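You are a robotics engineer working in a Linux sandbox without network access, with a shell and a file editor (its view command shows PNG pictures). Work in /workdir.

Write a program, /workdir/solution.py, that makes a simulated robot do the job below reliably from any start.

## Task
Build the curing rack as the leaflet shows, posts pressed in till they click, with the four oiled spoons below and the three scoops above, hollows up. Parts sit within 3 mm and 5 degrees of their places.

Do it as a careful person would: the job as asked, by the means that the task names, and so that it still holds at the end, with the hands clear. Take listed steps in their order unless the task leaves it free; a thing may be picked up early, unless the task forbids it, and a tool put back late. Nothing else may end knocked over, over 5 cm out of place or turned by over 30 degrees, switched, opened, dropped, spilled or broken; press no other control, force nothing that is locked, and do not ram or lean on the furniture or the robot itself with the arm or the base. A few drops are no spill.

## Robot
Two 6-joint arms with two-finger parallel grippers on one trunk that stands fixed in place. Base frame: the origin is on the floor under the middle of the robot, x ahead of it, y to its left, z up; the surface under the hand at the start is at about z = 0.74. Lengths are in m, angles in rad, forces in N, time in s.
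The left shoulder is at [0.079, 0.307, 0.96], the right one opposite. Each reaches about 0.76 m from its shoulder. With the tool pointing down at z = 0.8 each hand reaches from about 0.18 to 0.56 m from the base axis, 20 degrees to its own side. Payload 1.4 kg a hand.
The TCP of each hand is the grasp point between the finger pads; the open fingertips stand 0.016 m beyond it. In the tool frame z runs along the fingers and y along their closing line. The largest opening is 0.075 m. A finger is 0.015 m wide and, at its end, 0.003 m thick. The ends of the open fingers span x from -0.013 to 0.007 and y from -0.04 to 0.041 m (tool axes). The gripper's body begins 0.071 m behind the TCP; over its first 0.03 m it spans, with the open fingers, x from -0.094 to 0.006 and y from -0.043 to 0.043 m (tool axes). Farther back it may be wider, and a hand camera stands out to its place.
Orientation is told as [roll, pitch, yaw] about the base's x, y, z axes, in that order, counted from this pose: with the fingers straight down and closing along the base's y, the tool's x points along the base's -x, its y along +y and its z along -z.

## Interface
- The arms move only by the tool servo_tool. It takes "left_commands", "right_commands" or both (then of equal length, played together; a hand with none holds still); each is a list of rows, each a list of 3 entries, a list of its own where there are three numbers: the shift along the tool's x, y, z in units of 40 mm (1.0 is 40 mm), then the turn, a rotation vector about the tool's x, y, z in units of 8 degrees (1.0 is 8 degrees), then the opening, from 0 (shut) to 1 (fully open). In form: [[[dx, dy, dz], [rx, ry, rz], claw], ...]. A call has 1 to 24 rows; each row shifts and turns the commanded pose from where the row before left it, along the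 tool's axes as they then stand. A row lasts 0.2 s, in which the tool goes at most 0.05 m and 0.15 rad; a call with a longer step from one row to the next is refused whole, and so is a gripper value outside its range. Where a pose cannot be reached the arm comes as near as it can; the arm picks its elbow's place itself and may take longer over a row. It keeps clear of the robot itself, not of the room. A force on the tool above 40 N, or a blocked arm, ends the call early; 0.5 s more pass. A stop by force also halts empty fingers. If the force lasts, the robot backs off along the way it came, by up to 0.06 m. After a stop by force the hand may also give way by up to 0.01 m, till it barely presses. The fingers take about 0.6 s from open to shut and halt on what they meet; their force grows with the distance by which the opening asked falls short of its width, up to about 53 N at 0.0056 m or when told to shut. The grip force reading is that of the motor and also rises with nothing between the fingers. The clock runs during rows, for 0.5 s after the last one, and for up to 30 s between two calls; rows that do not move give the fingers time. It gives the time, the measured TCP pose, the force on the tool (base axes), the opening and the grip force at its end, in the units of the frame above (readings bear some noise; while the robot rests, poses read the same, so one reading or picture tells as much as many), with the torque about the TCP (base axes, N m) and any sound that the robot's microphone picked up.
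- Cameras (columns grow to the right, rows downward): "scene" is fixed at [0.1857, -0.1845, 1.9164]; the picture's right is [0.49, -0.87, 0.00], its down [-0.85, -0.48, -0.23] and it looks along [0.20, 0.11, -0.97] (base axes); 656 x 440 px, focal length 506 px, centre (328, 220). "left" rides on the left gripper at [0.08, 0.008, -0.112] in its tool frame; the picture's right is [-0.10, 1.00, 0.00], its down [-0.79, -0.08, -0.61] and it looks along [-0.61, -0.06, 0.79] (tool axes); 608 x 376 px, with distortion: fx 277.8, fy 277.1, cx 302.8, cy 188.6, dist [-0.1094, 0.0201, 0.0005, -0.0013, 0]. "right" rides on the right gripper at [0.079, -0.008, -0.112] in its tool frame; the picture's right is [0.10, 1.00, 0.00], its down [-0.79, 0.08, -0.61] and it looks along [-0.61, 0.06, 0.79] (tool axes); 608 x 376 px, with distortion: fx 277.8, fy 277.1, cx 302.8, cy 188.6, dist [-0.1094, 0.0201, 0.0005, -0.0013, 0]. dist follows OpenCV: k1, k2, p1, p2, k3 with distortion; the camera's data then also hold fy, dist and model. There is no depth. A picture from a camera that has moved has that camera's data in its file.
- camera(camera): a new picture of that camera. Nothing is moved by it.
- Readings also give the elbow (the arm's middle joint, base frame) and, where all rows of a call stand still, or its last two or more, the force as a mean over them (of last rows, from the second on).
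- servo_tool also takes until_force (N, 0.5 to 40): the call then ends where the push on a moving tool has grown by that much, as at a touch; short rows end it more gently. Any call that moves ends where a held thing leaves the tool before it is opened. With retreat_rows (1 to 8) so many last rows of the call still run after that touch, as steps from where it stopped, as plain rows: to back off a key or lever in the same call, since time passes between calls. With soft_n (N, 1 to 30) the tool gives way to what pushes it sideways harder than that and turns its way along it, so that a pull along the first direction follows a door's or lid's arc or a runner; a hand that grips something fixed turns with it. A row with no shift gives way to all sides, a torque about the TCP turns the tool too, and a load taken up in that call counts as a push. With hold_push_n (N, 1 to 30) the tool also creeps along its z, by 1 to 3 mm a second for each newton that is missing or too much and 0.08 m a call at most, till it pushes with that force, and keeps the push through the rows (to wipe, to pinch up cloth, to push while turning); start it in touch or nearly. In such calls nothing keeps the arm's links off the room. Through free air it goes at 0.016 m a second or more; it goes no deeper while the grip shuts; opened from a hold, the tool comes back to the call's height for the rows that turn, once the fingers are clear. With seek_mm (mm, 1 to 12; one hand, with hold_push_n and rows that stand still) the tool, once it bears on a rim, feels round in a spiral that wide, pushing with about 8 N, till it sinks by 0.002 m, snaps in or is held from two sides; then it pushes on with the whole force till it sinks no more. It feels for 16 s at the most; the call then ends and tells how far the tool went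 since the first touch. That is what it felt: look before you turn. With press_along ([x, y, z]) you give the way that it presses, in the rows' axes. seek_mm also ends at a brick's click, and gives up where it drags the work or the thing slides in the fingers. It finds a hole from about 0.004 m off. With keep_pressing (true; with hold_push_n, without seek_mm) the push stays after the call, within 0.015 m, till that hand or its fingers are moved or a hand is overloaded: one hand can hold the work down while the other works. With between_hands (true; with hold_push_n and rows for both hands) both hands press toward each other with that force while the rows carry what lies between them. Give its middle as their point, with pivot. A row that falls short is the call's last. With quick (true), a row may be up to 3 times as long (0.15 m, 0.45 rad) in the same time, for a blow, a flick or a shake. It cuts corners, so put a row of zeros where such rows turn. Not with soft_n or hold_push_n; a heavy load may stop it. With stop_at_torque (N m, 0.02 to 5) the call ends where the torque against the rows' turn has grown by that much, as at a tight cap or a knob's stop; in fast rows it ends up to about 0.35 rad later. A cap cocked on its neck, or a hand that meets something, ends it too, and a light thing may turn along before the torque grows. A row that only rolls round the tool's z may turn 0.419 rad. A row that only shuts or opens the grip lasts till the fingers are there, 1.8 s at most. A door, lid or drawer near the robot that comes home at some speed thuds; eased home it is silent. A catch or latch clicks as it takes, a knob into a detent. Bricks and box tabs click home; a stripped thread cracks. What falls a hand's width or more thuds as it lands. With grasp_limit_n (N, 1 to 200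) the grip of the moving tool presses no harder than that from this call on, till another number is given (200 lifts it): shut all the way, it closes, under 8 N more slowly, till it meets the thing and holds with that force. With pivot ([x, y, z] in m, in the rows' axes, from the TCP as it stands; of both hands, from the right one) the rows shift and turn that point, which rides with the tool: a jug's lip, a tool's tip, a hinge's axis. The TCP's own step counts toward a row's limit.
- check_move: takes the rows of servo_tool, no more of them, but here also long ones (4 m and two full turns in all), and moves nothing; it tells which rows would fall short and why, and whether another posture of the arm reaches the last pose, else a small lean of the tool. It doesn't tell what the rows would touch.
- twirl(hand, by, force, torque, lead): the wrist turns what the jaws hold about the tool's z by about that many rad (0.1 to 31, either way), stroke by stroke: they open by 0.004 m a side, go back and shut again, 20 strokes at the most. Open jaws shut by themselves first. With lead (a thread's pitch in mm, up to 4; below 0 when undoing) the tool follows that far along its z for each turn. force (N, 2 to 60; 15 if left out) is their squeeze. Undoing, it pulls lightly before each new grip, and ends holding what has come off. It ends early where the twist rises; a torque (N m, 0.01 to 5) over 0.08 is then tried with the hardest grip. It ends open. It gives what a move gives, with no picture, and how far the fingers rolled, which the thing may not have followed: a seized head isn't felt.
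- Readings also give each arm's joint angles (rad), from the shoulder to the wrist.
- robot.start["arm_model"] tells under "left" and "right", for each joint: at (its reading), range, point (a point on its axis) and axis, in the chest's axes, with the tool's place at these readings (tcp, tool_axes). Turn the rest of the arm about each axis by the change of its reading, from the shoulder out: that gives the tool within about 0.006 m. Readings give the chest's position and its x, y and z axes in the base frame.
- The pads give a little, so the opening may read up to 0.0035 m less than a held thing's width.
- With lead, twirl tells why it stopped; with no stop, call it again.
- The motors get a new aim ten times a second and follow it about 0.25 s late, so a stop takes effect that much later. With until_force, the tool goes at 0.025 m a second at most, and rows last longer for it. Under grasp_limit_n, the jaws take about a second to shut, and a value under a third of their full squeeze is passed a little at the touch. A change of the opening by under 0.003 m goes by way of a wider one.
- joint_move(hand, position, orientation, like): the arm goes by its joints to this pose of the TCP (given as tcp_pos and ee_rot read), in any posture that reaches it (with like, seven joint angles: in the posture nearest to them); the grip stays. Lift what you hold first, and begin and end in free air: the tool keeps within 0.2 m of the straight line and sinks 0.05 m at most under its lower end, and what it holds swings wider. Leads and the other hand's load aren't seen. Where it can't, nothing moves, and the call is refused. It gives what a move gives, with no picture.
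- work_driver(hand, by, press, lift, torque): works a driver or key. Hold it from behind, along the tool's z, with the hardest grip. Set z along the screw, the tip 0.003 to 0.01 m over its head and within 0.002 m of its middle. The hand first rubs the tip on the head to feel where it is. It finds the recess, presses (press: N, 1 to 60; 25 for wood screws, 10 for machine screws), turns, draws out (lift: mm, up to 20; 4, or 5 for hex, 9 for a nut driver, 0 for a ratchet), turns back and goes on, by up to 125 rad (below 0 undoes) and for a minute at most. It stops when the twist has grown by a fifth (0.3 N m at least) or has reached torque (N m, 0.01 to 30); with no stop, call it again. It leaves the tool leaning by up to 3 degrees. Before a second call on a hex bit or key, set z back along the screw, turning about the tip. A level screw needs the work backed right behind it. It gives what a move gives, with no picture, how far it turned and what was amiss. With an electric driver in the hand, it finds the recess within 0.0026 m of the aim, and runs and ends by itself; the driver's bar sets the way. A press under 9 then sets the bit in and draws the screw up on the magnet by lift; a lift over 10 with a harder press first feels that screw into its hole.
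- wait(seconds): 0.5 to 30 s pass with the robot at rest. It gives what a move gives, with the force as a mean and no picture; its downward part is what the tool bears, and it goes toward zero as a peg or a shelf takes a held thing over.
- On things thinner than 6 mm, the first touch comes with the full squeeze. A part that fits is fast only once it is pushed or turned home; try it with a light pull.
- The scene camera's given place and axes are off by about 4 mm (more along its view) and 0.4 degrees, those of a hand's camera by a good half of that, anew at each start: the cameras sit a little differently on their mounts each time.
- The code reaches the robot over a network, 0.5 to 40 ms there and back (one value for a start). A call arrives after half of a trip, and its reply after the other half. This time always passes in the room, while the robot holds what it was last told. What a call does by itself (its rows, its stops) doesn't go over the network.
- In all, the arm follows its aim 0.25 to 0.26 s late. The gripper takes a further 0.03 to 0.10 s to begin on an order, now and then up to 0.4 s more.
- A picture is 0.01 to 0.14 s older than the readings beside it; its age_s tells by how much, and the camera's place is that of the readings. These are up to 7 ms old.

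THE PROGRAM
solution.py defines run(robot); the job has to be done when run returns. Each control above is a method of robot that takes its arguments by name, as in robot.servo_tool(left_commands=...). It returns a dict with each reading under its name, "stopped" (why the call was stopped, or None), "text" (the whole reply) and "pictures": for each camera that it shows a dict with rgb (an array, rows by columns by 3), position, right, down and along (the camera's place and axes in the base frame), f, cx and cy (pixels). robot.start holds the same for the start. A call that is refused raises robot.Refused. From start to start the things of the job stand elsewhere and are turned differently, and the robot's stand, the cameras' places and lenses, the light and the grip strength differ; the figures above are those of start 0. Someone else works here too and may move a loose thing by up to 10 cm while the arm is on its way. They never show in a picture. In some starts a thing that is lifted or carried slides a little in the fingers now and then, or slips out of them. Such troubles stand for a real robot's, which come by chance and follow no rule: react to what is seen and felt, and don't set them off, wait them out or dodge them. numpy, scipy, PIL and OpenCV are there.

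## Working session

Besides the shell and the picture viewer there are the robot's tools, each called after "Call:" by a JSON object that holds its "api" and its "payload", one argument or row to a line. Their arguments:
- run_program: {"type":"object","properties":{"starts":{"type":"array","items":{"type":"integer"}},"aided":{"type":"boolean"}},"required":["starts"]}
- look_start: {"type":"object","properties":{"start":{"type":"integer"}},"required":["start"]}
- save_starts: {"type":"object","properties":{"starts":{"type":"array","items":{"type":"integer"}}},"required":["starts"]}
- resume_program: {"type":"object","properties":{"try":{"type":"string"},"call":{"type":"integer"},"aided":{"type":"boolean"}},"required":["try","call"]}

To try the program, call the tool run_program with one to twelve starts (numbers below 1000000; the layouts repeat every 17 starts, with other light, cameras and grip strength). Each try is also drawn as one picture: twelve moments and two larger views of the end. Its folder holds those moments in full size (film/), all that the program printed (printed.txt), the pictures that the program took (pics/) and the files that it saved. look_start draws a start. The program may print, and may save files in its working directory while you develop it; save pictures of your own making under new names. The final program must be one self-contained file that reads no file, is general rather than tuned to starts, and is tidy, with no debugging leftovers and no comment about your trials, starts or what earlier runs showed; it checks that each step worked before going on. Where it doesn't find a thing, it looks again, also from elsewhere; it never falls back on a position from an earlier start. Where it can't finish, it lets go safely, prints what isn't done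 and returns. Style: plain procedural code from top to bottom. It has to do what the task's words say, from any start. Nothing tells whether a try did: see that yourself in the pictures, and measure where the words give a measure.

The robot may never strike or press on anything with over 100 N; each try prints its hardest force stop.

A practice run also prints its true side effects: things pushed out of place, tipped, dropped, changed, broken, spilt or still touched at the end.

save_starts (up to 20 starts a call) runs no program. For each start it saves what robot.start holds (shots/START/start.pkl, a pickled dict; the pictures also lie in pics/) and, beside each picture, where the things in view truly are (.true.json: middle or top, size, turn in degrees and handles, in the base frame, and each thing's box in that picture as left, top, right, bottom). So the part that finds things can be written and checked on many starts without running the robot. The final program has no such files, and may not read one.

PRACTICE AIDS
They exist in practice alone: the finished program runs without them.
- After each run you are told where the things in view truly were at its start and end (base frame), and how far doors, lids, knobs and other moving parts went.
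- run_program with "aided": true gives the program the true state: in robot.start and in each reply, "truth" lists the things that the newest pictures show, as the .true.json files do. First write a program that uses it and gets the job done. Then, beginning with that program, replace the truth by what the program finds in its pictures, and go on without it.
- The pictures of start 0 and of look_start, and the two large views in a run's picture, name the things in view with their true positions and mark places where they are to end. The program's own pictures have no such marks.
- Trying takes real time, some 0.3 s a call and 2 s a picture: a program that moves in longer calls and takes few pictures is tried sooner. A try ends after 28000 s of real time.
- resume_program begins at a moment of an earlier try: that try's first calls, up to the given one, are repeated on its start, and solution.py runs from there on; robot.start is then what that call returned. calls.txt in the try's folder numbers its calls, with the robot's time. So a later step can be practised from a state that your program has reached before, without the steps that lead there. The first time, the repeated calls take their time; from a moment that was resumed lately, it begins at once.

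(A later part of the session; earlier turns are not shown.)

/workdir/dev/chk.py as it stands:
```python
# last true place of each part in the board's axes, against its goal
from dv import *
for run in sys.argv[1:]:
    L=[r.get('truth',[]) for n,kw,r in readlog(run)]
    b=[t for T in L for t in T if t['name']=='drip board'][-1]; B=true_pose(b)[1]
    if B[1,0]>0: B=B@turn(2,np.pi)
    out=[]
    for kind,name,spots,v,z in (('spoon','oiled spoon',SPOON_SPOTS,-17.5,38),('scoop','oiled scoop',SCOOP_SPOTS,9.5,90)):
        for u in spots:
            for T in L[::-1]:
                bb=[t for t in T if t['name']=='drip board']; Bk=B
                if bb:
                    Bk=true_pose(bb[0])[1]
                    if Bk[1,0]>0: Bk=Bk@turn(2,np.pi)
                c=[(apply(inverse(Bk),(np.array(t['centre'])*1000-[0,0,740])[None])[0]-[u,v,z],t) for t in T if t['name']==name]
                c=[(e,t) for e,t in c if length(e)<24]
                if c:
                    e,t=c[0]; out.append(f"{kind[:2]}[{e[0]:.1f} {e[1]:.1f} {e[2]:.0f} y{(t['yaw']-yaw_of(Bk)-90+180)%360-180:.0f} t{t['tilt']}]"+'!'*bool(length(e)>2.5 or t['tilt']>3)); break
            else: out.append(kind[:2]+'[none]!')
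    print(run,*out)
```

Call:
{"api": "run_program", "payload": {
  "starts": [102,104,107,108,109,110,112,113,114,115,117,118],
  "aided": true
}}

```text
start 102: the program ran to its end; ended at 1311 s after 904 calls; force stops 0; side effects: none; picture: runs/019_start102/film.png
truly, at the start (base frame, m): drip board middle [0.487, -0.06, 0.749], turned -93.0 degrees; spacer middle [0.269, -0.098, 0.753], turned 81.0 degrees; spacer middle [0.599, 0.026, 0.753], turned -175.0 degrees; spacer middle [0.264, -0.38, 0.753], turned -153.0 degrees; spacer middle [0.362, 0.068, 0.753], turned 31.0 degrees; spoon handle comb middle [0.426, -0.603, 0.751], turned 179.0 degrees; spoon bowl comb middle [0.323, -0.102, 0.751], turned 87.0 degrees; oiled spoon middle [0.372, 0.439, 0.746], turned -3.0 degrees; oiled spoon middle [0.381, 0.303, 0.76], turned 30.0 degrees; oiled spoon middle [0.387, 0.214, 0.76], turned 9.0 degrees; oiled spoon middle [0.369, 0.127, 0.759], turned -1.0 degrees; scoop handle comb middle [0.521, -0.305, 0.751], turned -13.0 degrees; scoop bowl comb middle [0.434, -0.406, 0.751], turned 0.0 degrees; oiled scoop middle [0.616, 0.366, 0.764], turned 22.0 degrees; oiled scoop middle [0.676, 0.237, 0.76], turned 177.0 degrees; oiled scoop middle [0.611, 0.161, 0.764], turned -5.0 degrees
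truly, at the end (base frame, m): drip board middle [0.487, -0.06, 0.749], turned -93.0 degrees; spacer middle [0.454, 0.064, 0.793], turned 48.0 degrees; spacer middle [0.532, 0.06, 0.793], turned 134.0 degrees; spacer middle [0.442, -0.181, 0.793], turned -34.0 degrees; spacer middle [0.52, -0.185, 0.793], turned 73.0 degrees; spoon handle comb middle [0.448, -0.058, 0.769], turned -93.0 degrees; spoon bowl comb middle [0.526, -0.062, 0.769], turned 87.0 degrees; oiled spoon middle [0.467, -0.134, 0.778], turned -2.0 degrees; oiled spoon middle [0.474, 0.015, 0.778], turned -3.0 degrees; oiled spoon middle [0.471, -0.034, 0.778], turned -3.0 degrees; oiled spoon middle [0.469, -0.084, 0.778], turned -2.0 degrees; scoop handle comb middle [0.447, -0.059, 0.817], turned 88.0 degrees; scoop bowl comb middle [0.525, -0.063, 0.817], turned 88.0 degrees; oiled scoop middle [0.501, 0.006, 0.83], turned -3.0 degrees; oiled scoop middle [0.493, -0.125, 0.83], turned -4.0 degrees; oiled scoop middle [0.496, -0.06, 0.83], turned -2.0 degrees
The rack is built.
cpu 99 calls 904 looks 212

start 104: the program ran to its end; ended at 1538 s after 1117 calls; force stops 0; side effects: none; picture: runs/019_start104/film.png
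truly, at the start (base frame, m): drip board middle [0.43, 0.1, 0.749], turned -90.0 degrees; spacer middle [0.308, 0.209, 0.753], turned -131.0 degrees; spacer middle [0.316, 0.022, 0.753], turned -100.0 degrees; spacer middle [0.54, 0.06, 0.753], turned 12.0 degrees; spacer middle [0.223, -0.006, 0.753], turned 54.0 degrees; spoon handle comb middle [0.377, -0.252, 0.751], turned -170.0 degrees; spoon bowl comb middle [0.38, -0.095, 0.751], turned 0.0 degrees; oiled spoon middle [0.289, 0.586, 0.746], turned -170.0 degrees; oiled spoon middle [0.322, 0.472, 0.76], turned 10.0 degrees; oiled spoon middle [0.29, 0.392, 0.76], turned 4.0 degrees; oiled spoon middle [0.241, 0.118, 0.746], turned 83.0 degrees; scoop handle comb middle [0.389, -0.168, 0.751], turned -9.0 degrees; scoop bowl comb middle [0.42, -0.406, 0.751], turned 179.0 degrees; oiled scoop middle [0.582, 0.633, 0.75], turned -69.0 degrees; oiled scoop middle [0.612, 0.419, 0.75], turned 166.0 degrees; oiled scoop middle [0.509, 0.361, 0.764], turned -7.0 degrees
truly, at the end (base frame, m): drip board middle [0.43, 0.1, 0.749], turned -90.0 degrees; spacer middle [0.391, 0.223, 0.793], turned -176.0 degrees; spacer middle [0.392, -0.022, 0.793], turned -29.0 degrees; spacer middle [0.469, -0.022, 0.793], turned -65.0 degrees; spacer middle [0.469, 0.221, 0.793], turned 171.0 degrees; spoon handle comb middle [0.391, 0.1, 0.769], turned -90.0 degrees; spoon bowl comb middle [0.469, 0.1, 0.769], turned -90.0 degrees; oiled spoon middle [0.411, 0.025, 0.778], turned 1.0 degrees; oiled spoon middle [0.413, 0.075, 0.778], turned 0.0 degrees; oiled spoon middle [0.413, 0.175, 0.778], turned 1.0 degrees; oiled spoon middle [0.413, 0.125, 0.778], turned 0.0 degrees; scoop handle comb middle [0.391, 0.099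, 0.817], turned 91.0 degrees; scoop bowl comb middle [0.469, 0.1, 0.817], turned -90.0 degrees; oiled scoop middle [0.441, 0.035, 0.83], turned -1.0 degrees; oiled scoop middle [0.439, 0.167, 0.83], turned 0.0 degrees; oiled scoop middle [0.44, 0.101, 0.83], turned 0.0 degrees
The rack is built.
cpu 107 calls 1117 looks 276

start 107: the program ran to its end; ended at 1154 s after 800 calls; force stops 0; side effects: none; picture: runs/019_start107/film.png
truly, at the start (base frame, m): drip board middle [0.451, 0.133, 0.749], turned -88.0 degrees; spacer middle [0.323, 0.167, 0.753], turned 51.0 degrees; spacer middle [0.652, 0.196, 0.753], turned 127.0 degrees; spacer middle [0.574, 0.07, 0.753], turned 169.0 degrees; spacer middle [0.258, -0.033, 0.753], turned 174.0 degrees; spoon handle comb middle [0.434, -0.116, 0.751], turned -8.0 degrees; spoon bowl comb middle [0.43, -0.045, 0.751], turned 0.0 degrees; oiled spoon middle [0.317, 0.631, 0.746], turned 34.0 degrees; oiled spoon middle [0.347, 0.511, 0.76], turned 5.0 degrees; oiled spoon middle [0.379, 0.444, 0.76], turned 8.0 degrees; oiled spoon middle [0.353, 0.376, 0.759], turned 0.0 degrees; scoop handle comb middle [0.625, -0.091, 0.751], turned 87.0 degrees; scoop bowl comb middle [0.607, -0.356, 0.751], turned -169.0 degrees; oiled scoop middle [0.532, 0.598, 0.757], turned -103.0 degrees; oiled scoop middle [0.642, 0.481, 0.758], turned -166.0 degrees; oiled scoop middle [0.629, 0.381, 0.764], turned 154.0 degrees
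truly, at the end (base frame, m): drip board middle [0.451, 0.133, 0.749], turned -88.0 degrees; spacer middle [0.408, 0.253, 0.793], turned -114.0 degrees; spacer middle [0.493, 0.012, 0.793], turned 109.0 degrees; spacer middle [0.485, 0.257, 0.793], turned 148.0 degrees; spoon handle comb middle [0.412, 0.131, 0.769], turned -88.0 degrees; spoon bowl comb middle [0.49, 0.134, 0.769], turned -88.0 degrees; oiled spoon middle [0.43, 0.208, 0.778], turned 2.0 degrees; oiled spoon middle [0.435, 0.057, 0.778], turned 2.0 degrees; oiled spoon middle [0.434, 0.108, 0.778], turned 2.0 degrees; oiled spoon middle [0.433, 0.158, 0.778], turned 2.0 degrees; scoop handle comb middle [0.412, 0.131, 0.817], turned 92.0 degrees; scoop bowl comb middle [0.488, 0.135, 0.817], turned -88.0 degrees; oiled scoop middle [0.462, 0.068, 0.83], turned 1.0 degrees; oiled scoop middle [0.46, 0.134, 0.83], turned 1.0 degrees; oiled scoop middle [0.457, 0.2, 0.83], turned 2.0 degrees; rack post middle [0.485, 0.257, 0.796], turned 166.0 degrees
The rack is built.
cpu 92 calls 800 looks 206

start 108: the program ran to its end; ended at 1420 s after 962 calls; force stops 0; side effects: none; picture: runs/019_start108/film.png
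truly, at the start (base frame, m): drip board middle [0.492, 0.034, 0.749], turned -91.0 degrees; spacer middle [0.314, 0.229, 0.753], turned 162.0 degrees; spacer middle [0.387, 0.165, 0.753], turned 89.0 degrees; spacer middle [0.276, 0.013, 0.753], turned -103.0 degrees; spacer middle [0.284, -0.038, 0.753], turned -21.0 degrees; spoon handle comb middle [0.442, -0.263, 0.751], turned -4.0 degrees; spoon bowl comb middle [0.428, -0.148, 0.751], turned 1.0 degrees; oiled spoon middle [0.293, 0.473, 0.746], turned -90.0 degrees; oiled spoon middle [0.432, 0.425, 0.76], turned -2.0 degrees; oiled spoon middle [0.429, 0.356, 0.76], turned -2.0 degrees; oiled spoon middle [0.427, 0.287, 0.76], turned -2.0 degrees; scoop handle comb middle [0.414, -0.193, 0.751], turned -2.0 degrees; scoop bowl comb middle [0.493, -0.318, 0.751], turned -2.0 degrees; oiled scoop middle [0.691, 0.478, 0.75], turned -118.0 degrees; oiled scoop middle [0.598, 0.369, 0.764], turned -4.0 degrees; oiled scoop middle [0.587, 0.477, 0.758], turned -77.0 degrees
truly, at the end (base frame, m): drip board middle [0.493, 0.035, 0.749], turned -91.0 degrees; spacer middle [0.534, 0.156, 0.793], turned -91.0 degrees; spacer middle [0.53, -0.087, 0.793], turned 106.0 degrees; spacer middle [0.452, -0.087, 0.793], turned 26.0 degrees; spoon handle comb middle [0.454, 0.035, 0.769], turned 89.0 degrees; spoon bowl comb middle [0.532, 0.034, 0.769], turned -91.0 degrees; oiled spoon middle [0.473, -0.04, 0.778], turned -2.0 degrees; oiled spoon middle [0.476, 0.06, 0.778], turned 0.0 degrees; oiled spoon middle [0.475, 0.01, 0.778], turned 0.0 degrees; oiled spoon middle [0.477, 0.11, 0.778], turned 0.0 degrees; scoop handle comb middle [0.454, 0.036, 0.817], turned 89.0 degrees; scoop bowl comb middle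 [0.532, 0.033, 0.817], turned 89.0 degrees; oiled scoop middle [0.501, -0.031, 0.83], turned -2.0 degrees; oiled scoop middle [0.501, 0.035, 0.83], turned -1.0 degrees; oiled scoop middle [0.503, 0.101, 0.83], turned -1.0 degrees; rack post middle [0.456, 0.158, 0.795], turned -106.0 degrees
The rack is built.
cpu 106 calls 962 looks 225

start 109: the program ran to its end; ended at 1154 s after 802 calls; force stops 0; side effects: none; picture: runs/019_start109/film.png
truly, at the start (base frame, m): drip board middle [0.503, 0.202, 0.749], turned 92.0 degrees; spacer middle [0.249, 0.35, 0.753], turned 1.0 degrees; spacer middle [0.384, 0.153, 0.753], turned 126.0 degrees; spacer middle [0.308, 0.127, 0.753], turned 131.0 degrees; spacer middle [0.49, -0.153, 0.753], turned -145.0 degrees; spoon handle comb middle [0.38, -0.103, 0.751], turned 0.0 degrees; spoon bowl comb middle [0.381, 0.019, 0.751], turned -3.0 degrees; oiled spoon middle [0.424, 0.72, 0.746], turned -26.0 degrees; oiled spoon middle [0.336, 0.562, 0.76], turned -1.0 degrees; oiled spoon middle [0.296, 0.271, 0.746], turned 173.0 degrees; oiled spoon middle [0.309, 0.412, 0.76], turned 0.0 degrees; scoop handle comb middle [0.332, -0.059, 0.751], turned -1.0 degrees; scoop bowl comb middle [0.443, -0.322, 0.751], turned -160.0 degrees; oiled scoop middle [0.575, 0.624, 0.764], turned 70.0 degrees; oiled scoop middle [0.328, 0.478, 0.758], turned 174.0 degrees; oiled scoop middle [0.537, 0.392, 0.765], turned 8.0 degrees
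truly, at the end (base frame, m): drip board middle [0.503, 0.202, 0.749], turned 92.0 degrees; spacer middle [0.538, 0.325, 0.793], turned 36.0 degrees; spoon handle comb middle [0.464, 0.201, 0.769], turned -88.0 degrees; spoon bowl comb middle [0.542, 0.204, 0.769], turned 92.0 degrees; oiled spoon middle [0.482, 0.277, 0.778], turned 2.0 degrees; oiled spoon middle [0.483, 0.227, 0.778], turned 2.0 degrees; oiled spoon middle [0.488, 0.127, 0.778], turned 2.0 degrees; oiled spoon middle [0.486, 0.176, 0.778], turned 2.0 degrees; scoop handle comb middle [0.462, 0.201, 0.817], turned -89.0 degrees; scoop bowl comb middle [0.541, 0.203, 0.817], turned -88.0 degrees; oiled scoop middle [0.514, 0.203, 0.83], turned 1.0 degrees; oiled scoop middle [0.513, 0.137, 0.83], turned 2.0 degrees; oiled scoop middle [0.51, 0.269, 0.83], turned 2.0 degrees; rack post middle [0.46, 0.323, 0.795], turned -28.0 degrees; rack post middle [0.538, 0.325, 0.795], turned -178.0 degrees; wedge middle [0.255, -0.474, 0.746], turned -175.0 degrees
The rack is built.
cpu 82 calls 802 looks 208

start 110: the program ran to its end; ended at 1256 s after 871 calls; force stops 0; side effects: none; picture: runs/019_start110/film.png
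truly, at the start (base frame, m): drip board middle [0.473, 0.036, 0.749], turned -87.0 degrees; spacer middle [0.331, 0.073, 0.753], turned 139.0 degrees; spacer middle [0.587, 0.063, 0.753], turned -110.0 degrees; spacer middle [0.34, -0.049, 0.753], turned -13.0 degrees; spacer middle [0.267, 0.108, 0.753], turned -179.0 degrees; spoon handle comb middle [0.457, -0.25, 0.751], turned -4.0 degrees; spoon bowl comb middle [0.434, -0.144, 0.751], turned 0.0 degrees; oiled spoon middle [0.341, 0.548, 0.746], turned -175.0 degrees; oiled spoon middle [0.354, 0.397, 0.76], turned 2.0 degrees; oiled spoon middle [0.357, 0.328, 0.76], turned 2.0 degrees; oiled spoon middle [0.36, 0.259, 0.76], turned 2.0 degrees; scoop handle comb middle [0.495, -0.191, 0.751], turned 1.0 degrees; scoop bowl comb middle [0.427, -0.303, 0.751], turned 2.0 degrees; oiled scoop middle [0.571, 0.584, 0.75], turned -70.0 degrees; oiled scoop middle [0.591, 0.43, 0.755], turned -94.0 degrees; oiled scoop middle [0.538, 0.302, 0.764], turned -2.0 degrees
truly, at the end (base frame, m): drip board middle [0.473, 0.036, 0.749], turned -87.0 degrees; spacer middle [0.506, 0.161, 0.793], turned 84.0 degrees; spacer middle [0.44, -0.086, 0.793], turned -169.0 degrees; spacer middle [0.518, -0.083, 0.793], turned 140.0 degrees; spacer middle [0.428, 0.157, 0.793], turned 127.0 degrees; spoon handle comb middle [0.435, 0.035, 0.769], turned 93.0 degrees; spoon bowl comb middle [0.512, 0.038, 0.769], turned -87.0 degrees; oiled spoon middle [0.458, -0.039, 0.778], turned 3.0 degrees; oiled spoon middle [0.456, 0.061, 0.778], turned 3.0 degrees; oiled spoon middle [0.457, 0.011, 0.778], turned 4.0 degrees; oiled spoon middle [0.452, 0.111, 0.778], turned 4.0 degrees; scoop handle comb middle [0.434, 0.035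, 0.817], turned 93.0 degrees; scoop bowl comb middle [0.512, 0.04, 0.817], turned 93.0 degrees; oiled scoop middle [0.484, -0.029, 0.83], turned 2.0 degrees; oiled scoop middle [0.479, 0.104, 0.83], turned 3.0 degrees; oiled scoop middle [0.482, 0.039, 0.83], turned 4.0 degrees
The rack is built.
cpu 90 calls 871 looks 204

start 112: the program ran to its end; ended at 1231 s after 875 calls; force stops 0; side effects: none; picture: runs/019_start112/film.png
truly, at the start (base frame, m): drip board middle [0.476, 0.069, 0.749], turned -88.0 degrees; spacer middle [0.304, 0.109, 0.753], turned 51.0 degrees; spacer middle [0.354, -0.104, 0.753], turned -168.0 degrees; spacer middle [0.28, -0.002, 0.753], turned 23.0 degrees; spacer middle [0.363, 0.097, 0.753], turned -71.0 degrees; spoon handle comb middle [0.609, -0.062, 0.751], turned -90.0 degrees; spoon bowl comb middle [0.433, -0.15, 0.751], turned 2.0 degrees; oiled spoon middle [0.364, 0.468, 0.76], turned -1.0 degrees; oiled spoon middle [0.362, 0.399, 0.76], turned -1.0 degrees; oiled spoon middle [0.361, 0.33, 0.76], turned -1.0 degrees; oiled spoon middle [0.36, 0.261, 0.76], turned -1.0 degrees; scoop handle comb middle [0.388, -0.227, 0.751], turned 6.0 degrees; scoop bowl comb middle [0.436, -0.296, 0.751], turned -3.0 degrees; oiled scoop middle [0.624, 0.37, 0.764], turned -31.0 degrees; oiled scoop middle [0.468, 0.542, 0.75], turned 2.0 degrees; oiled scoop middle [0.6, 0.286, 0.764], turned -9.0 degrees
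truly, at the end (base frame, m): drip board middle [0.473, 0.065, 0.749], turned -90.0 degrees; spacer middle [0.511, 0.188, 0.793], turned 6.0 degrees; spacer middle [0.512, -0.057, 0.793], turned -119.0 degrees; spacer middle [0.433, -0.057, 0.793], turned 65.0 degrees; spoon handle comb middle [0.434, 0.065, 0.769], turned -90.0 degrees; spoon bowl comb middle [0.512, 0.066, 0.769], turned 90.0 degrees; oiled spoon middle [0.454, 0.14, 0.778], turned 1.0 degrees; oiled spoon middle [0.455, 0.09, 0.778], turned 0.0 degrees; oiled spoon middle [0.455, -0.009, 0.778], turned 1.0 degrees; oiled spoon middle [0.455, 0.04, 0.778], turned 1.0 degrees; scoop handle comb middle [0.432, 0.065, 0.817], turned 90.0 degrees; scoop bowl comb middle [0.512, 0.064, 0.817], turned 90.0 degrees; oiled scoop middle [0.481, 0.132, 0.83], turned 0.0 degrees; oiled scoop middle [0.482, 0.065, 0.83], turned 0.0 degrees; oiled scoop middle [0.482, 0.0, 0.83], turned 0.0 degrees; rack post middle [0.511, 0.187, 0.795], turned 150.0 degrees
The rack is built.
cpu 92 calls 875 looks 209

start 113: the program ran to its end; ended at 1479 s after 1048 calls; force stops 0; side effects: none; picture: runs/019_start113/film.png
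truly, at the start (base frame, m): drip board middle [0.48, 0.05, 0.749], turned -90.0 degrees; spacer middle [0.369, 0.042, 0.753], turned 4.0 degrees; spacer middle [0.298, 0.092, 0.753], turned -150.0 degrees; spacer middle [0.623, 0.014, 0.753], turned 62.0 degrees; spacer middle [0.344, -0.009, 0.753], turned 148.0 degrees; spoon handle comb middle [0.51, -0.266, 0.751], turned 9.0 degrees; spoon bowl comb middle [0.432, -0.139, 0.751], turned 0.0 degrees; oiled spoon middle [0.355, 0.499, 0.76], turned -7.0 degrees; oiled spoon middle [0.346, 0.431, 0.76], turned -7.0 degrees; oiled spoon middle [0.614, 0.441, 0.757], turned 3.0 degrees; oiled spoon middle [0.368, 0.281, 0.76], turned -23.0 degrees; scoop handle comb middle [0.508, -0.197, 0.751], turned -4.0 degrees; scoop bowl comb middle [0.246, -0.273, 0.751], turned 91.0 degrees; oiled scoop middle [0.52, 0.554, 0.75], turned -7.0 degrees; oiled scoop middle [0.554, 0.367, 0.764], turned -2.0 degrees; oiled scoop middle [0.562, 0.266, 0.758], turned -87.0 degrees
truly, at the end (base frame, m): drip board middle [0.481, 0.052, 0.749], turned -90.0 degrees; spacer middle [0.442, -0.071, 0.793], turned 29.0 degrees; spacer middle [0.443, 0.174, 0.793], turned 163.0 degrees; spacer middle [0.52, -0.071, 0.793], turned 58.0 degrees; spacer middle [0.521, 0.174, 0.793], turned 87.0 degrees; spoon handle comb middle [0.442, 0.052, 0.769], turned 90.0 degrees; spoon bowl comb middle [0.52, 0.052, 0.769], turned -90.0 degrees; oiled spoon middle [0.464, 0.127, 0.778], turned 0.0 degrees; oiled spoon middle [0.465, 0.027, 0.778], turned 0.0 degrees; oiled spoon middle [0.464, 0.076, 0.778], turned 0.0 degrees; oiled spoon middle [0.465, -0.022, 0.778], turned 1.0 degrees; scoop handle comb middle [0.443, 0.052, 0.817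], turned 90.0 degrees; scoop bowl comb middle [0.521, 0.053, 0.817], turned 90.0 degrees; oiled scoop middle [0.491, 0.053, 0.83], turned 0.0 degrees; oiled scoop middle [0.49, 0.119, 0.83], turned 0.0 degrees; oiled scoop middle [0.49, -0.014, 0.83], turned 0.0 degrees
The rack is built.
cpu 103 calls 1048 looks 243

start 114: the program ran to its end; ended at 813 s after 524 calls; force stops 0; side effects: none; picture: runs/019_start114/film.png
truly, at the start (base frame, m): drip board middle [0.516, -0.023, 0.749], turned -89.0 degrees; spacer middle [0.353, 0.119, 0.753], turned -175.0 degrees; spacer middle [0.312, -0.081, 0.753], turned -156.0 degrees; spacer middle [0.3, 0.021, 0.753], turned -178.0 degrees; spacer middle [0.34, -0.025, 0.753], turned -47.0 degrees; spoon handle comb middle [0.395, -0.312, 0.751], turned 2.0 degrees; spoon bowl comb middle [0.43, -0.195, 0.751], turned 0.0 degrees; oiled spoon middle [0.324, 0.476, 0.76], turned -5.0 degrees; oiled spoon middle [0.354, 0.386, 0.76], turned -8.0 degrees; oiled spoon middle [0.345, 0.318, 0.76], turned -8.0 degrees; oiled spoon middle [0.345, 0.233, 0.76], turned -19.0 degrees; scoop handle comb middle [0.423, -0.242, 0.751], turned -4.0 degrees; scoop bowl comb middle [0.465, -0.398, 0.751], turned -8.0 degrees; oiled scoop middle [0.526, 0.478, 0.755], turned -81.0 degrees; oiled scoop middle [0.646, 0.375, 0.75], turned -78.0 degrees; oiled scoop middle [0.519, 0.285, 0.756], turned -115.0 degrees
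truly, at the end (base frame, m): drip board middle [0.517, -0.023, 0.749], turned -89.0 degrees; spacer middle [0.353, 0.119, 0.753], turned -175.0 degrees; spacer middle [0.312, -0.081, 0.753], turned -156.0 degrees; spacer middle [0.3, 0.021, 0.753], turned -178.0 degrees; spacer middle [0.34, -0.025, 0.753], turned -47.0 degrees; spoon handle comb middle [0.395, -0.312, 0.751], turned 2.0 degrees; spoon bowl comb middle [0.516, -0.023, 0.769], turned 90.0 degrees; oiled spoon middle [0.324, 0.476, 0.76], turned -5.0 degrees; oiled spoon middle [0.354, 0.386, 0.76], turned -8.0 degrees; oiled spoon middle [0.345, 0.318, 0.76], turned -8.0 degrees; oiled spoon middle [0.345, 0.233, 0.76], turned -19.0 degrees; scoop handle comb middle [0.423, -0.242, 0.751], turned -4.0 degrees; scoop bowl comb middle [0.465, -0.398, 0.751], turned -8.0 degrees; oiled scoop middle [0.526, 0.478, 0.755], turned -81.0 degrees; oiled scoop middle [0.646, 0.375, 0.75], turned -78.0 degrees; oiled scoop middle [0.519, 0.285, 0.756], turned -115.0 degrees
These steps are not done: spoon bowl comb, spoon handle comb, spoon, spacer, scoop bowl comb, scoop handle comb, scoop.
cpu 59 calls 524 looks 117

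start 115: the program ran to its end; ended at 1396 s after 968 calls; force stops 0; side effects: none; picture: runs/019_start115/film.png
truly, at the start (base frame, m): drip board middle [0.472, 0.036, 0.749], turned -82.0 degrees; spacer middle [0.319, 0.081, 0.753], turned 180.0 degrees; spacer middle [0.305, 0.136, 0.753], turned 41.0 degrees; spacer middle [0.235, 0.095, 0.753], turned 112.0 degrees; spacer middle [0.344, 0.009, 0.753], turned 170.0 degrees; spoon handle comb middle [0.397, -0.253, 0.751], turned -1.0 degrees; spoon bowl comb middle [0.345, -0.164, 0.751], turned 2.0 degrees; oiled spoon middle [0.308, 0.489, 0.76], turned -6.0 degrees; oiled spoon middle [0.301, 0.421, 0.76], turned -6.0 degrees; oiled spoon middle [0.293, 0.352, 0.76], turned -6.0 degrees; oiled spoon middle [0.286, 0.283, 0.76], turned -6.0 degrees; scoop handle comb middle [0.431, -0.211, 0.751], turned 0.0 degrees; scoop bowl comb middle [0.366, -0.34, 0.751], turned 3.0 degrees; oiled scoop middle [0.48, 0.558, 0.758], turned 29.0 degrees; oiled scoop middle [0.507, 0.446, 0.756], turned -81.0 degrees; oiled scoop middle [0.511, 0.325, 0.764], turned 7.0 degrees
truly, at the end (base frame, m): drip board middle [0.472, 0.037, 0.749], turned -82.0 degrees; spacer middle [0.451, -0.09, 0.793], turned 173.0 degrees; spacer middle [0.527, -0.079, 0.793], turned 28.0 degrees; spacer middle [0.417, 0.153, 0.793], turned -124.0 degrees; spoon handle comb middle [0.434, 0.032, 0.769], turned 98.0 degrees; spoon bowl comb middle [0.511, 0.042, 0.769], turned -82.0 degrees; oiled spoon middle [0.465, -0.039, 0.778], turned 9.0 degrees; oiled spoon middle [0.459, 0.01, 0.778], turned 9.0 degrees; oiled spoon middle [0.444, 0.109, 0.778], turned 8.0 degrees; oiled spoon middle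 [0.45, 0.06, 0.778], turned 8.0 degrees; scoop handle comb middle [0.433, 0.031, 0.817], turned 98.0 degrees; scoop bowl comb middle [0.511, 0.044, 0.817], turned -82.0 degrees; oiled scoop middle [0.472, 0.105, 0.83], turned 8.0 degrees; oiled scoop middle [0.49, -0.027, 0.83], turned 7.0 degrees; oiled scoop middle [0.482, 0.039, 0.83], turned 8.0 degrees; rack post middle [0.45, -0.09, 0.796], turned -96.0 degrees
The rack is built.
cpu 99 calls 968 looks 226

start 117: the program ran to its end; ended at 1399 s after 992 calls; force stops 0; side effects: none; picture: runs/019_start117/film.png
truly, at the start (base frame, m): drip board middle [0.436, 0.135, 0.749], turned -91.0 degrees; spacer middle [0.233, 0.237, 0.753], turned 171.0 degrees; spacer middle [0.233, 0.196, 0.753], turned -1.0 degrees; spacer middle [0.308, 0.013, 0.753], turned -39.0 degrees; spacer middle [0.552, 0.191, 0.753], turned 38.0 degrees; spoon handle comb middle [0.383, -0.147, 0.751], turned 1.0 degrees; spoon bowl comb middle [0.356, -0.035, 0.751], turned 0.0 degrees; oiled spoon middle [0.303, 0.642, 0.754], turned -141.0 degrees; oiled spoon middle [0.31, 0.528, 0.76], turned 6.0 degrees; oiled spoon middle [0.317, 0.459, 0.76], turned 6.0 degrees; oiled spoon middle [0.324, 0.39, 0.76], turned 6.0 degrees; scoop handle comb middle [0.383, -0.095, 0.751], turned -4.0 degrees; scoop bowl comb middle [0.412, -0.395, 0.751], turned -174.0 degrees; oiled scoop middle [0.595, 0.625, 0.75], turned -123.0 degrees; oiled scoop middle [0.492, 0.519, 0.754], turned -90.0 degrees; oiled scoop middle [0.509, 0.41, 0.764], turned -1.0 degrees
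truly, at the end (base frame, m): drip board middle [0.436, 0.135, 0.749], turned -91.0 degrees; spacer middle [0.477, 0.257, 0.793], turned 51.0 degrees; spacer middle [0.4, 0.259, 0.793], turned -59.0 degrees; spacer middle [0.395, 0.015, 0.793], turned -83.0 degrees; spacer middle [0.473, 0.013, 0.793], turned -20.0 degrees; spoon handle comb middle [0.397, 0.136, 0.769], turned 89.0 degrees; spoon bowl comb middle [0.475, 0.135, 0.769], turned -91.0 degrees; oiled spoon middle [0.418, 0.062, 0.778], turned -1.0 degrees; oiled spoon middle [0.418, 0.161, 0.778], turned 0.0 degrees; oiled spoon middle [0.419, 0.111, 0.778], turned 0.0 degrees; oiled spoon middle [0.419, 0.211, 0.778], turned 0.0 degrees; scoop handle comb middle [0.397, 0.137, 0.817], turned -91.0 degrees; scoop bowl comb middle [0.475, 0.134, 0.817], turned -91.0 degrees; oiled scoop middle [0.448, 0.201, 0.83], turned -2.0 degrees; oiled scoop middle [0.445, 0.068, 0.83], turned -3.0 degrees; oiled scoop middle [0.444, 0.136, 0.83], turned -1.0 degrees
The rack is built.
cpu 95 calls 992 looks 231

start 118: the program ran to its end; ended at 2255 s after 1574 calls; force stops 0; side effects: none; picture: runs/019_start118/film.png
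truly, at the start (base frame, m): drip board middle [0.48, -0.05, 0.749], turned -90.0 degrees; spacer middle [0.334, -0.097, 0.753], turned 110.0 degrees; spacer middle [0.267, -0.302, 0.753], turned -14.0 degrees; spacer middle [0.283, -0.063, 0.753], turned -83.0 degrees; spacer middle [0.287, -0.163, 0.753], turned 74.0 degrees; spoon handle comb middle [0.43, -0.357, 0.751], turned 0.0 degrees; spoon bowl comb middle [0.429, -0.231, 0.751], turned 2.0 degrees; oiled spoon middle [0.356, 0.452, 0.746], turned 22.0 degrees; oiled spoon middle [0.454, 0.327, 0.76], turned -28.0 degrees; oiled spoon middle [0.421, 0.266, 0.76], turned -28.0 degrees; oiled spoon middle [0.389, 0.205, 0.76], turned -28.0 degrees; scoop handle comb middle [0.473, -0.296, 0.751], turned 178.0 degrees; scoop bowl comb middle [0.45, -0.438, 0.751], turned 5.0 degrees; oiled scoop middle [0.644, 0.422, 0.754], turned 97.0 degrees; oiled scoop middle [0.73, 0.251, 0.75], turned -74.0 degrees; oiled scoop middle [0.618, 0.166, 0.754], turned 96.0 degrees
truly, at the end (base frame, m): drip board middle [0.492, -0.041, 0.749], turned -86.0 degrees; spacer middle [0.522, 0.084, 0.793], turned 98.0 degrees; spacer middle [0.54, -0.16, 0.793], turned -105.0 degrees; spacer middle [0.461, -0.166, 0.793], turned 132.0 degrees; spoon handle comb middle [0.453, -0.044, 0.769], turned 94.0 degrees; spoon bowl comb middle [0.53, -0.038, 0.769], turned 94.0 degrees; oiled spoon middle [0.48, -0.117, 0.778], turned 4.0 degrees; oiled spoon middle [0.471, -0.017, 0.778], turned 5.0 degrees; oiled spoon middle [0.47, 0.032, 0.778], turned 4.0 degrees; oiled spoon middle [0.477, -0.067, 0.778], turned 4.0 degrees; scoop handle comb middle [0.452, -0.044, 0.817], turned -86.0 degrees; scoop bowl comb middle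 [0.531, -0.038, 0.817], turned 95.0 degrees; oiled scoop middle [0.505, -0.106, 0.83], turned 2.0 degrees; oiled scoop middle [0.732, 0.251, 0.75], turned -71.0 degrees; oiled scoop middle [0.502, -0.04, 0.83], turned 3.0 degrees; rack post middle [0.461, -0.166, 0.795], turned 47.0 degrees
These steps are not done: scoop.
cpu 184 calls 1574 looks 367
```

```bash
cd /workdir/dev; python ov.py 019_start114 019_start118; python chk.py 019_start1{02,04,07,08,09,10,12,13,15,17,18} 2>&1 | cut -c1-400
```

```text
== 019_start114 SURVEY missing [] | 36 pos:r50 snap [0.6 0.7]F | 91 pos:r30 snap [0.5 0.6]F | 124 pos:r20 snap [1 1.2]F | 181 pos:r10 snap [0.5 0.5]F i (359s) | 242 spobowcom:r24s2 [0.7 0.4] | 289 spobowcom:r33s2 FORGET@302:spoon LEAVE@304 ASIDE ID3-> [spoon bowl comb] ID19-> [spoon bowl comb] ID0-> [spoon bowl comb] ID16-> [spoon bowl comb] ID0-> [spoon bowl comb] ID16-> [spoon bowl comb] ID0-> [spoon bowl comb] ID16-> [spoon bowl comb] ID0-> [spoon bowl comb] ID0-> [spoon bowl comb] ID0-> [spoon bowl comb] ID0-> [spoon bowl comb] ID0-> [spoon bowl comb] FAILED
== 019_start118 SURVEY missing [] | 36 pos:r40 snap [0.2 0.2]F | 81 pos:r30 snap [0.4 0.5]F | 114 pos:r20 snap [0.6 0.8]F | 152 pos:r10 !line_up !engage !plug !put !line_up !engage !plug !put [2.8 0.8] | 296 pos:r9 !pick | 306 pos:r19 !pick | 318 pos:r19 !pick | 329 pos:r8 FORGET@332:post !pick ID3-> [post] ID19-> [] | 393 pos:r42s12 FORGET@416:post T[1.4 0 ] ASIDE ID3-> [] | 426 pos:r2s1 T[0.7 1.1] ASIDE | 451 pos:r1s2 T[0.9 0.4] ASIDE | 480 pos:l4s3 T[1.6 0.2] ASIDE | 507 pos:l1s4 T[0.4 0.7] ASIDE | 532 pos:l1s2 T[0.5 0.4] ASIDE | 555 pos:r0s5 T[1.2 0.3] ASIDE | 580 pos:r3s3 T[2.9 0.2] ASIDE | 603 pos:l1s3 T[1.2 0.2] ASIDE | 630 pos:r6s1 T[0.9 0.1] ASIDE | 656 pos:r28s2 snap [0.2 0.2]F i (984s) | 711 spobowcom:r30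 [0.1 0.4]F i (1062s) | 770 spohancom:r10 [0.4 0.2]F i (1120s) | 811 spo:l45 [0.3 0.5] | 855 spo:l28 !pick | 858 spo:l30 [0.1 0.3] | 901 spo:l20 [1.3 0.5] | 934 spo:l10 [0.7 0.4] i (1338s) | 974 spa:l20 [0 0.]F | 1003 spa:l0 [1.3 0.2]F | 1028 spa:r12 [1.4 0.3]F | 1058 spa:r0 [0.7 0.3]F i (1500s) i (1512s) STRAIGHTEN STRAIGHTEN | 1147 scobowcom:r38 [0.4 0.5]F i (1674s) STRAIGHTEN | 1236 scohancom:r10 [0.7 0.2]F i (1768s) | 1278 sco:l24s2b !pick | 1289 sco:l20s3b !pick | 1310 sco:l15s6b FORGET@1314:scoop !pick ID3-> [] | 1325 sco:l52s2b !pick | 1333 sco:l39s0b [0.4 1.9] | 1411 sco:l43s6 T[0.5 0.7] | 1432 sco:r20 [0.1 1.1] | 1504 PLAN NONE scoop | 1512 PLAN NONE scoop | 1519 PLAN NONE scoop | 1525 PLAN NONE scoop | 1532 PLAN NONE scoop | 1539 PLAN NONE scoop | 1545 PLAN NONE scoop | 1551 PLAN NONE scoop | 1558 PLAN NONE scoop | 1564 PLAN NONE scoop FAILED
019_start102 sp[0.8 0.6 0 y0 t0] sp[-0.1 0.2 0 y0 t0] sp[-0.1 0.8 0 y1 t0] sp[-0.1 1.4 0 y1 t0] sc[-0.6 1.0 0 y0 t0] sc[-0.5 -0.5 0 y1 t0] sc[-1.4 -0.1 0 y-1 t0]
019_start104 sp[0.0 0.5 0 y1 t0] sp[0.0 0.5 0 y0 t0] sp[0.0 0.5 0 y0 t0] sp[0.0 -1.5 0 y1 t0] sc[-1.0 -0.5 0 y0 t0] sc[-1.0 0.5 0 y0 t0] sc[-1.0 1.5 0 y-1 t0]
019_start107 sp[-0.7 -0.9 0 y0 t0] sp[-0.6 0.4 0 y0 t0] sp[-0.6 -0.4 0 y0 t0] sp[0.4 -1.1 0 y0 t0] sc[-0.7 -1.2 0 y0 t0] sc[-0.7 -0.5 0 y-1 t0] sc[-0.7 -0.8 0 y-1 t0]
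019_start108 sp[0.3 0.2 0 y1 t0] sp[0.3 0.1 0 y1 t0] sp[0.3 -0.1 0 y1 t0] sp[0.3 -1.2 0 y-1 t0] sc[-0.2 -0.7 0 y0 t0] sc[-0.1 -1.5 0 y0 t0] sc[-0.1 -0.3 0 y-1 t0]
019_start109 sp[-0.7 -0.9 0 y0 t0] sp[-0.7 -1.6 0 y0 t0] sp[0.4 -0.4 0 y0 t0] sp[-0.6 -0.1 0 y0 t0] sc[-0.7 -0.2 0 y0 t1] sc[-0.6 1.5 0 y-1 t0] sc[-0.7 -1.8 0 y0 t1]
019_start110 sp[-1.0 0.5 0 y1 t0] sp[-0.9 1.8 0 y0 t0] sp[-0.9 0.2 0 y1 t0] sp[-0.9 -1.4 0 y0 t0] sc[-1.6 0.1 0 y0 t0] sc[-2.5 -0.4 0 y1 t0]! sc[-0.5 -1.9 0 y-1 t0]
019_start112 sp[0.0 -1.5 0 y1 t0] sp[0.0 -0.5 0 y0 t0] sp[0.0 -0.5 0 y1 t0] sp[-1.0 -0.5 0 y1 t0] sc[-1.0 -1.5 0 y0 t0] sc[0.0 -0.5 0 y0 t0] sc[-1.0 -0.5 0 y0 t0]
019_start113 sp[0.0 0.5 0 y0 t0] sp[1.0 0.5 0 y0 t0] sp[0.0 1.5 0 y0 t0] sp[-1.0 1.5 0 y1 t0] sc[-1.0 -0.5 0 y0 t0] sc[-1.0 0.5 0 y0 t0] sc[0.0 -0.5 0 y0 t0]
019_start115 sp[-0.2 -0.2 0 y0 t0] sp[-0.8 -1.1 0 y0 t0] sp[-0.1 0.9 0 y1 t0] sp[-0.7 -0.0 0 y1 t0] sc[-1.3 -0.0 0 y0 t0] sc[-0.6 0.7 0 y0 t0] sc[-0.1 -0.6 0 y-1 t0]
019_start117 sp[-0.7 -0.8 0 y1 t0] sp[-0.7 -1.0 0 y1 t0] sp[-0.7 0.9 0 y1 t0] sp[-1.7 0.8 0 y0 t0] sc[-0.2 1.3 0 y-1 t0] sc[-1.1 -1.5 0 y0 t0] sc[0.8 0.7 0 y-2 t0]
019_start118 sp[0.6 0.6 0 y0 t0] sp[-0.4 -1.8 0 y1 t0] sp[-0.1 0.7 0 y0 t0] sp[-0.0 0.2 0 y0 t0] sc[none]! sc[-0.3 0.5 0 y-1 t0] sc[-0.3 -1.1 0 y-2 t0]
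```

```bash
cd /workdir; sed -n '/^\[242 /,/^\[316 /p' runs/019_start114/trace.txt | cut -c1-210
```

```text
[242 359s]   look right tool [ 0.5  1.   0.7 -0.1  0.1 -0.2] post [-0.  0. -0. -0.  0.  0.] post [ 0.  0. -0.  0.  0.  0.] post [-0. -0. -0. -0. -0. -0.] post [ 0.  -0.   0.1 -0.   0.1  0. ]
[242 359s]  inspect None
[242 359s] STEP post True [0.5 0.6] [0.4 0.5] [0.8 1. ] [0.6 0.7]
[242 359s]   leans [-0.2  1.7] [-1.  0.] 0
[242 359s] PLAN spoon bowl comb [ 0. 39. 18.] right at [ 404.3 -199.4   17.7] tilt 24 pinch [-25.   0.  10.] w 27.4 cost 21.8 skew 2 roll -1
[244 364s]   travel right [ 404.  -198.7   52.3] True err [2.4 0.4 0.8]
[245 364s]   look right tool [-0.2 -0.3  0.1  0.1 -0.   0.2] spoon bowl comb [-0.   0.1  0.  -0.  -0.  -0. ]
[246 366s]     slide [ 404.  -198.7   47.3] err [-1.5 -0.4 -0.1] [ 0.2  0.1 -0. ] F [-0.2  0.   1.8]
[247 368s]     slide [ 404.2 -199.3   17.7] err [-1.6 -0.6  0.3] [0.4 0.5 0. ] F [-3.4 -1.5  5.6]
[248 368s]   look right tool [ 0.1  0.6 -0.2 -0.1  0.  -0.1] spoon bowl comb [ 0.1  0.   0.  -0.  -0.  -0. ]
[252 373s]     settle [-1.7 -0.   0.4] -> [-1.2 -0.   0.6] [-0.4  1.1  0. ] n 4 e2.17
[253 374s]     claw 0 -> 21.2
[254 375s]     slide [ 405.2 -199.1   21.1] err [ 3.3  1.1 -1.8] [-0.1 -0.4  0.1] F [-4.3 -1.2  1.4]
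[255 377s]     slide [ 405.2 -199.1   52.3] err [ 2.5  0.5 -4. ] [-0.3 -0.9  0.1] F [-0.2 -0.2 -4.6]
[256 377s]   look right tool [ 0.8  0.4  0.3  0.   0.1 -0.1] spoon bowl comb [ 1.5  0.4  0.3  0.5 -0.2  0.8]
[256 377s]  pick True
[258 384s]   travel right [521.4 -57.6  75.1] True err [-1.2 -1.1 -4. ]
[259 384s]   look right tool [ 0.4  0.2 -0.  -0.1 -0.1  0.2] spoon bowl comb [ 0.3  0.  -0.2  0.1 -0.  -0. ] board [-0.1 -0.1  0.1 -0.  -0.  -0. ]
[269 398s]     settle [-1.3 -1.4  5.5] -> [-1.9 -1.1  0.1] [-0.4  0.9 -0.3] n 10 e0.94
[270 398s]   look right tool [-0.   0.5  0.6 -0.1  0.  -0. ] spoon bowl comb [ 0.1 -0.  -0.1 -0.   0.  -0.1] board [-0.   0.1  0.   0.  -0.   0. ]
[275 404s]     settle [-2.5 -0.8 -0.5] -> [ 0.5 -0.3 -0.1] [-0.2  0.3 -0.2] n 5 e0.94
[276 404s]   look right tool [-0.9  0.3 -0.4 -0.  -0.1 -0. ] spoon bowl comb [ 0.   0.  -0.   0.1  0.  -0. ] board [-0.  0. -0. -0.  0.  0.]
[276 404s]  line_up True
[284 415s]     lower [ 0.2  0.4 29.6] -> [-0.4 -0.1 -0.1] [-0.   0.3 -0.2] F [-0.5 -1.4  3. ]
[285 415s]   look right tool [-0.7  0.2 -0.4 -0.  -0.1 -0. ] spoon bowl comb [-0.   0.   0.   0.1  0.1 -0. ] board [-0.  0.  0.  0. -0.  0.]
[285 415s]    feel 0.2 of 25 [-0.4 -0.2 -0.2  0.3  0.2 -0.3]
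[285 415s]  lay True
[286 416s]     claw 31.4 -> 31.4
[287 418s]     slide [521.4 -57.9  38.1] err [ 1.4  0.9 -2.3] [ 0.2 -0.1 -0.1] F [2.9 2.  1.6]
[288 420s]     slide [521.4 -57.9  76.2] err [-0.2  0.8 -7.1] [-0.3 -0.1  0. ] F [ 1.9  1.4 -3.2]
[289 420s]   look right tool [-0.1  1.   1.  -0.2 -0.1  0.1] spoon bowl comb [-0.3  0.1 -0.1 -0.2  0.1 -0.4] board [ 0.4  0.2  0.   0.  -0.  -0.1]
[289 420s]  put True spoon bowl comb board [ 0.  0. 18.] off [0.7 0.4] 
[289 420s]   leans [-0.1  1.9] [-0.9  0.1] 0
[289 420s] PLAN spoon bowl comb [ 0. 39. 18.] right at [521.3 -58.7  34.9] tilt 33 pinch [-25.   0.  10.] w 27.3 cost 21.8 skew 2 roll -2
[291 425s]   travel right [519.9 -59.4  70.3] True err [-0.2 -0.1 -2.4]
[292 425s]   look right tool [-1.1 -0.1 -0.6  0.  -0.1 -0.1] spoon bowl comb [ 0.2  0.1 -0.   0.1 -0.   0. ]
[293 426s]     slide [520.1 -59.2  65.2] err [-0.1  1.6  0.3] [ 0.1 -0.2 -0.5] F [-8.5 -2.9  1. ]
[294 428s]     slide [521.3 -58.6  34.9] err [-1.7 -1.   0.7] [-0.4 -0.1  0.4] F [-7.3 -2.4  4.2]
[295 428s]   look right tool [-0.6  0.1 -0.2 -0.  -0.1 -0.1] spoon bowl comb [-0.2  0.   0.1  0.  -0.  -0. ]
[296 430s]     settle [-1.8 -0.4  1.1] -> [-0.8  0.5  0.8] [0.1 0.7 0.1] n 1 e1.20
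[297 431s]     claw 0 -> 21.3
[298 432s]     slide [519.9 -58.2  38.8] err [ 3.2  1.  -1.2] [ 0.2 -0.1 -0.1] F [-9.  -2.8  0.7]
[299 434s]     slide [519.9 -58.2  70.1] err [ 0.3  0.5 -7.8] [-0.3  0.2  0.1] F [ 0.1  0.6 -4.8]
[300 434s]   look right tool [ 1.4  0.5  1.  -0.1  0.1  0.2] spoon bowl comb [ 0.6 -0.   0.2  0.2 -0.1  0. ]
[300 434s]  pick True
[301 438s]     slide [519.8 -58.3  17.8] err [-0.9  1.3 14.8] [-0.1 -0.3  0. ] F [-1.9 -2.4 13.5]
[302 440s]     claw 33.3 -> 33.3
[302 440s]   FORGET spoon bowl comb [521.1 -28.5  17.5]
[303 442s]     slide [520.3 -56.9  37.7] err [ 0.1 -0.2  1.9] [ 0.2 -0.1 -0.1] F [ 0.9 -0.2 -4.2]
[304 444s]     slide [520.3 -56.9  96.3] err [1.2 0.7 1. ] [ 0.3 -0.2 -0.3] F [-0.9 -1.2 -3.9]
[304 444s]  leave None
[304 444s]  set_aside None
[307 452s]   travel right [515. -70. 190.] True err [ 0.4 -0.8  0.7]
[308 452s]   look right tool [-0.1 -0.8 -0.1  0.1 -0.1 -0.1]
[310 457s]   travel right [425. -70. 190.] True err [ 2.2 -0.4  0.9]
[311 457s]   look right tool [ 0.  -0.  -0.3  0.  -0.  -0. ]
[313 462s]   travel right [ 515. -140.  130.] True err [-0.9  1.1 -1. ]
[314 462s]   look right tool [-0.6  0.3 -0.7 -0.  -0.1 -0. ]
[314 462s] IDENTIFY 3 ['spoon bowl comb'] -> ['spoon bowl comb']
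[316 468s]   travel right [ 220. -430.  280.] True err [-1.1  0.7 -0.6]
```

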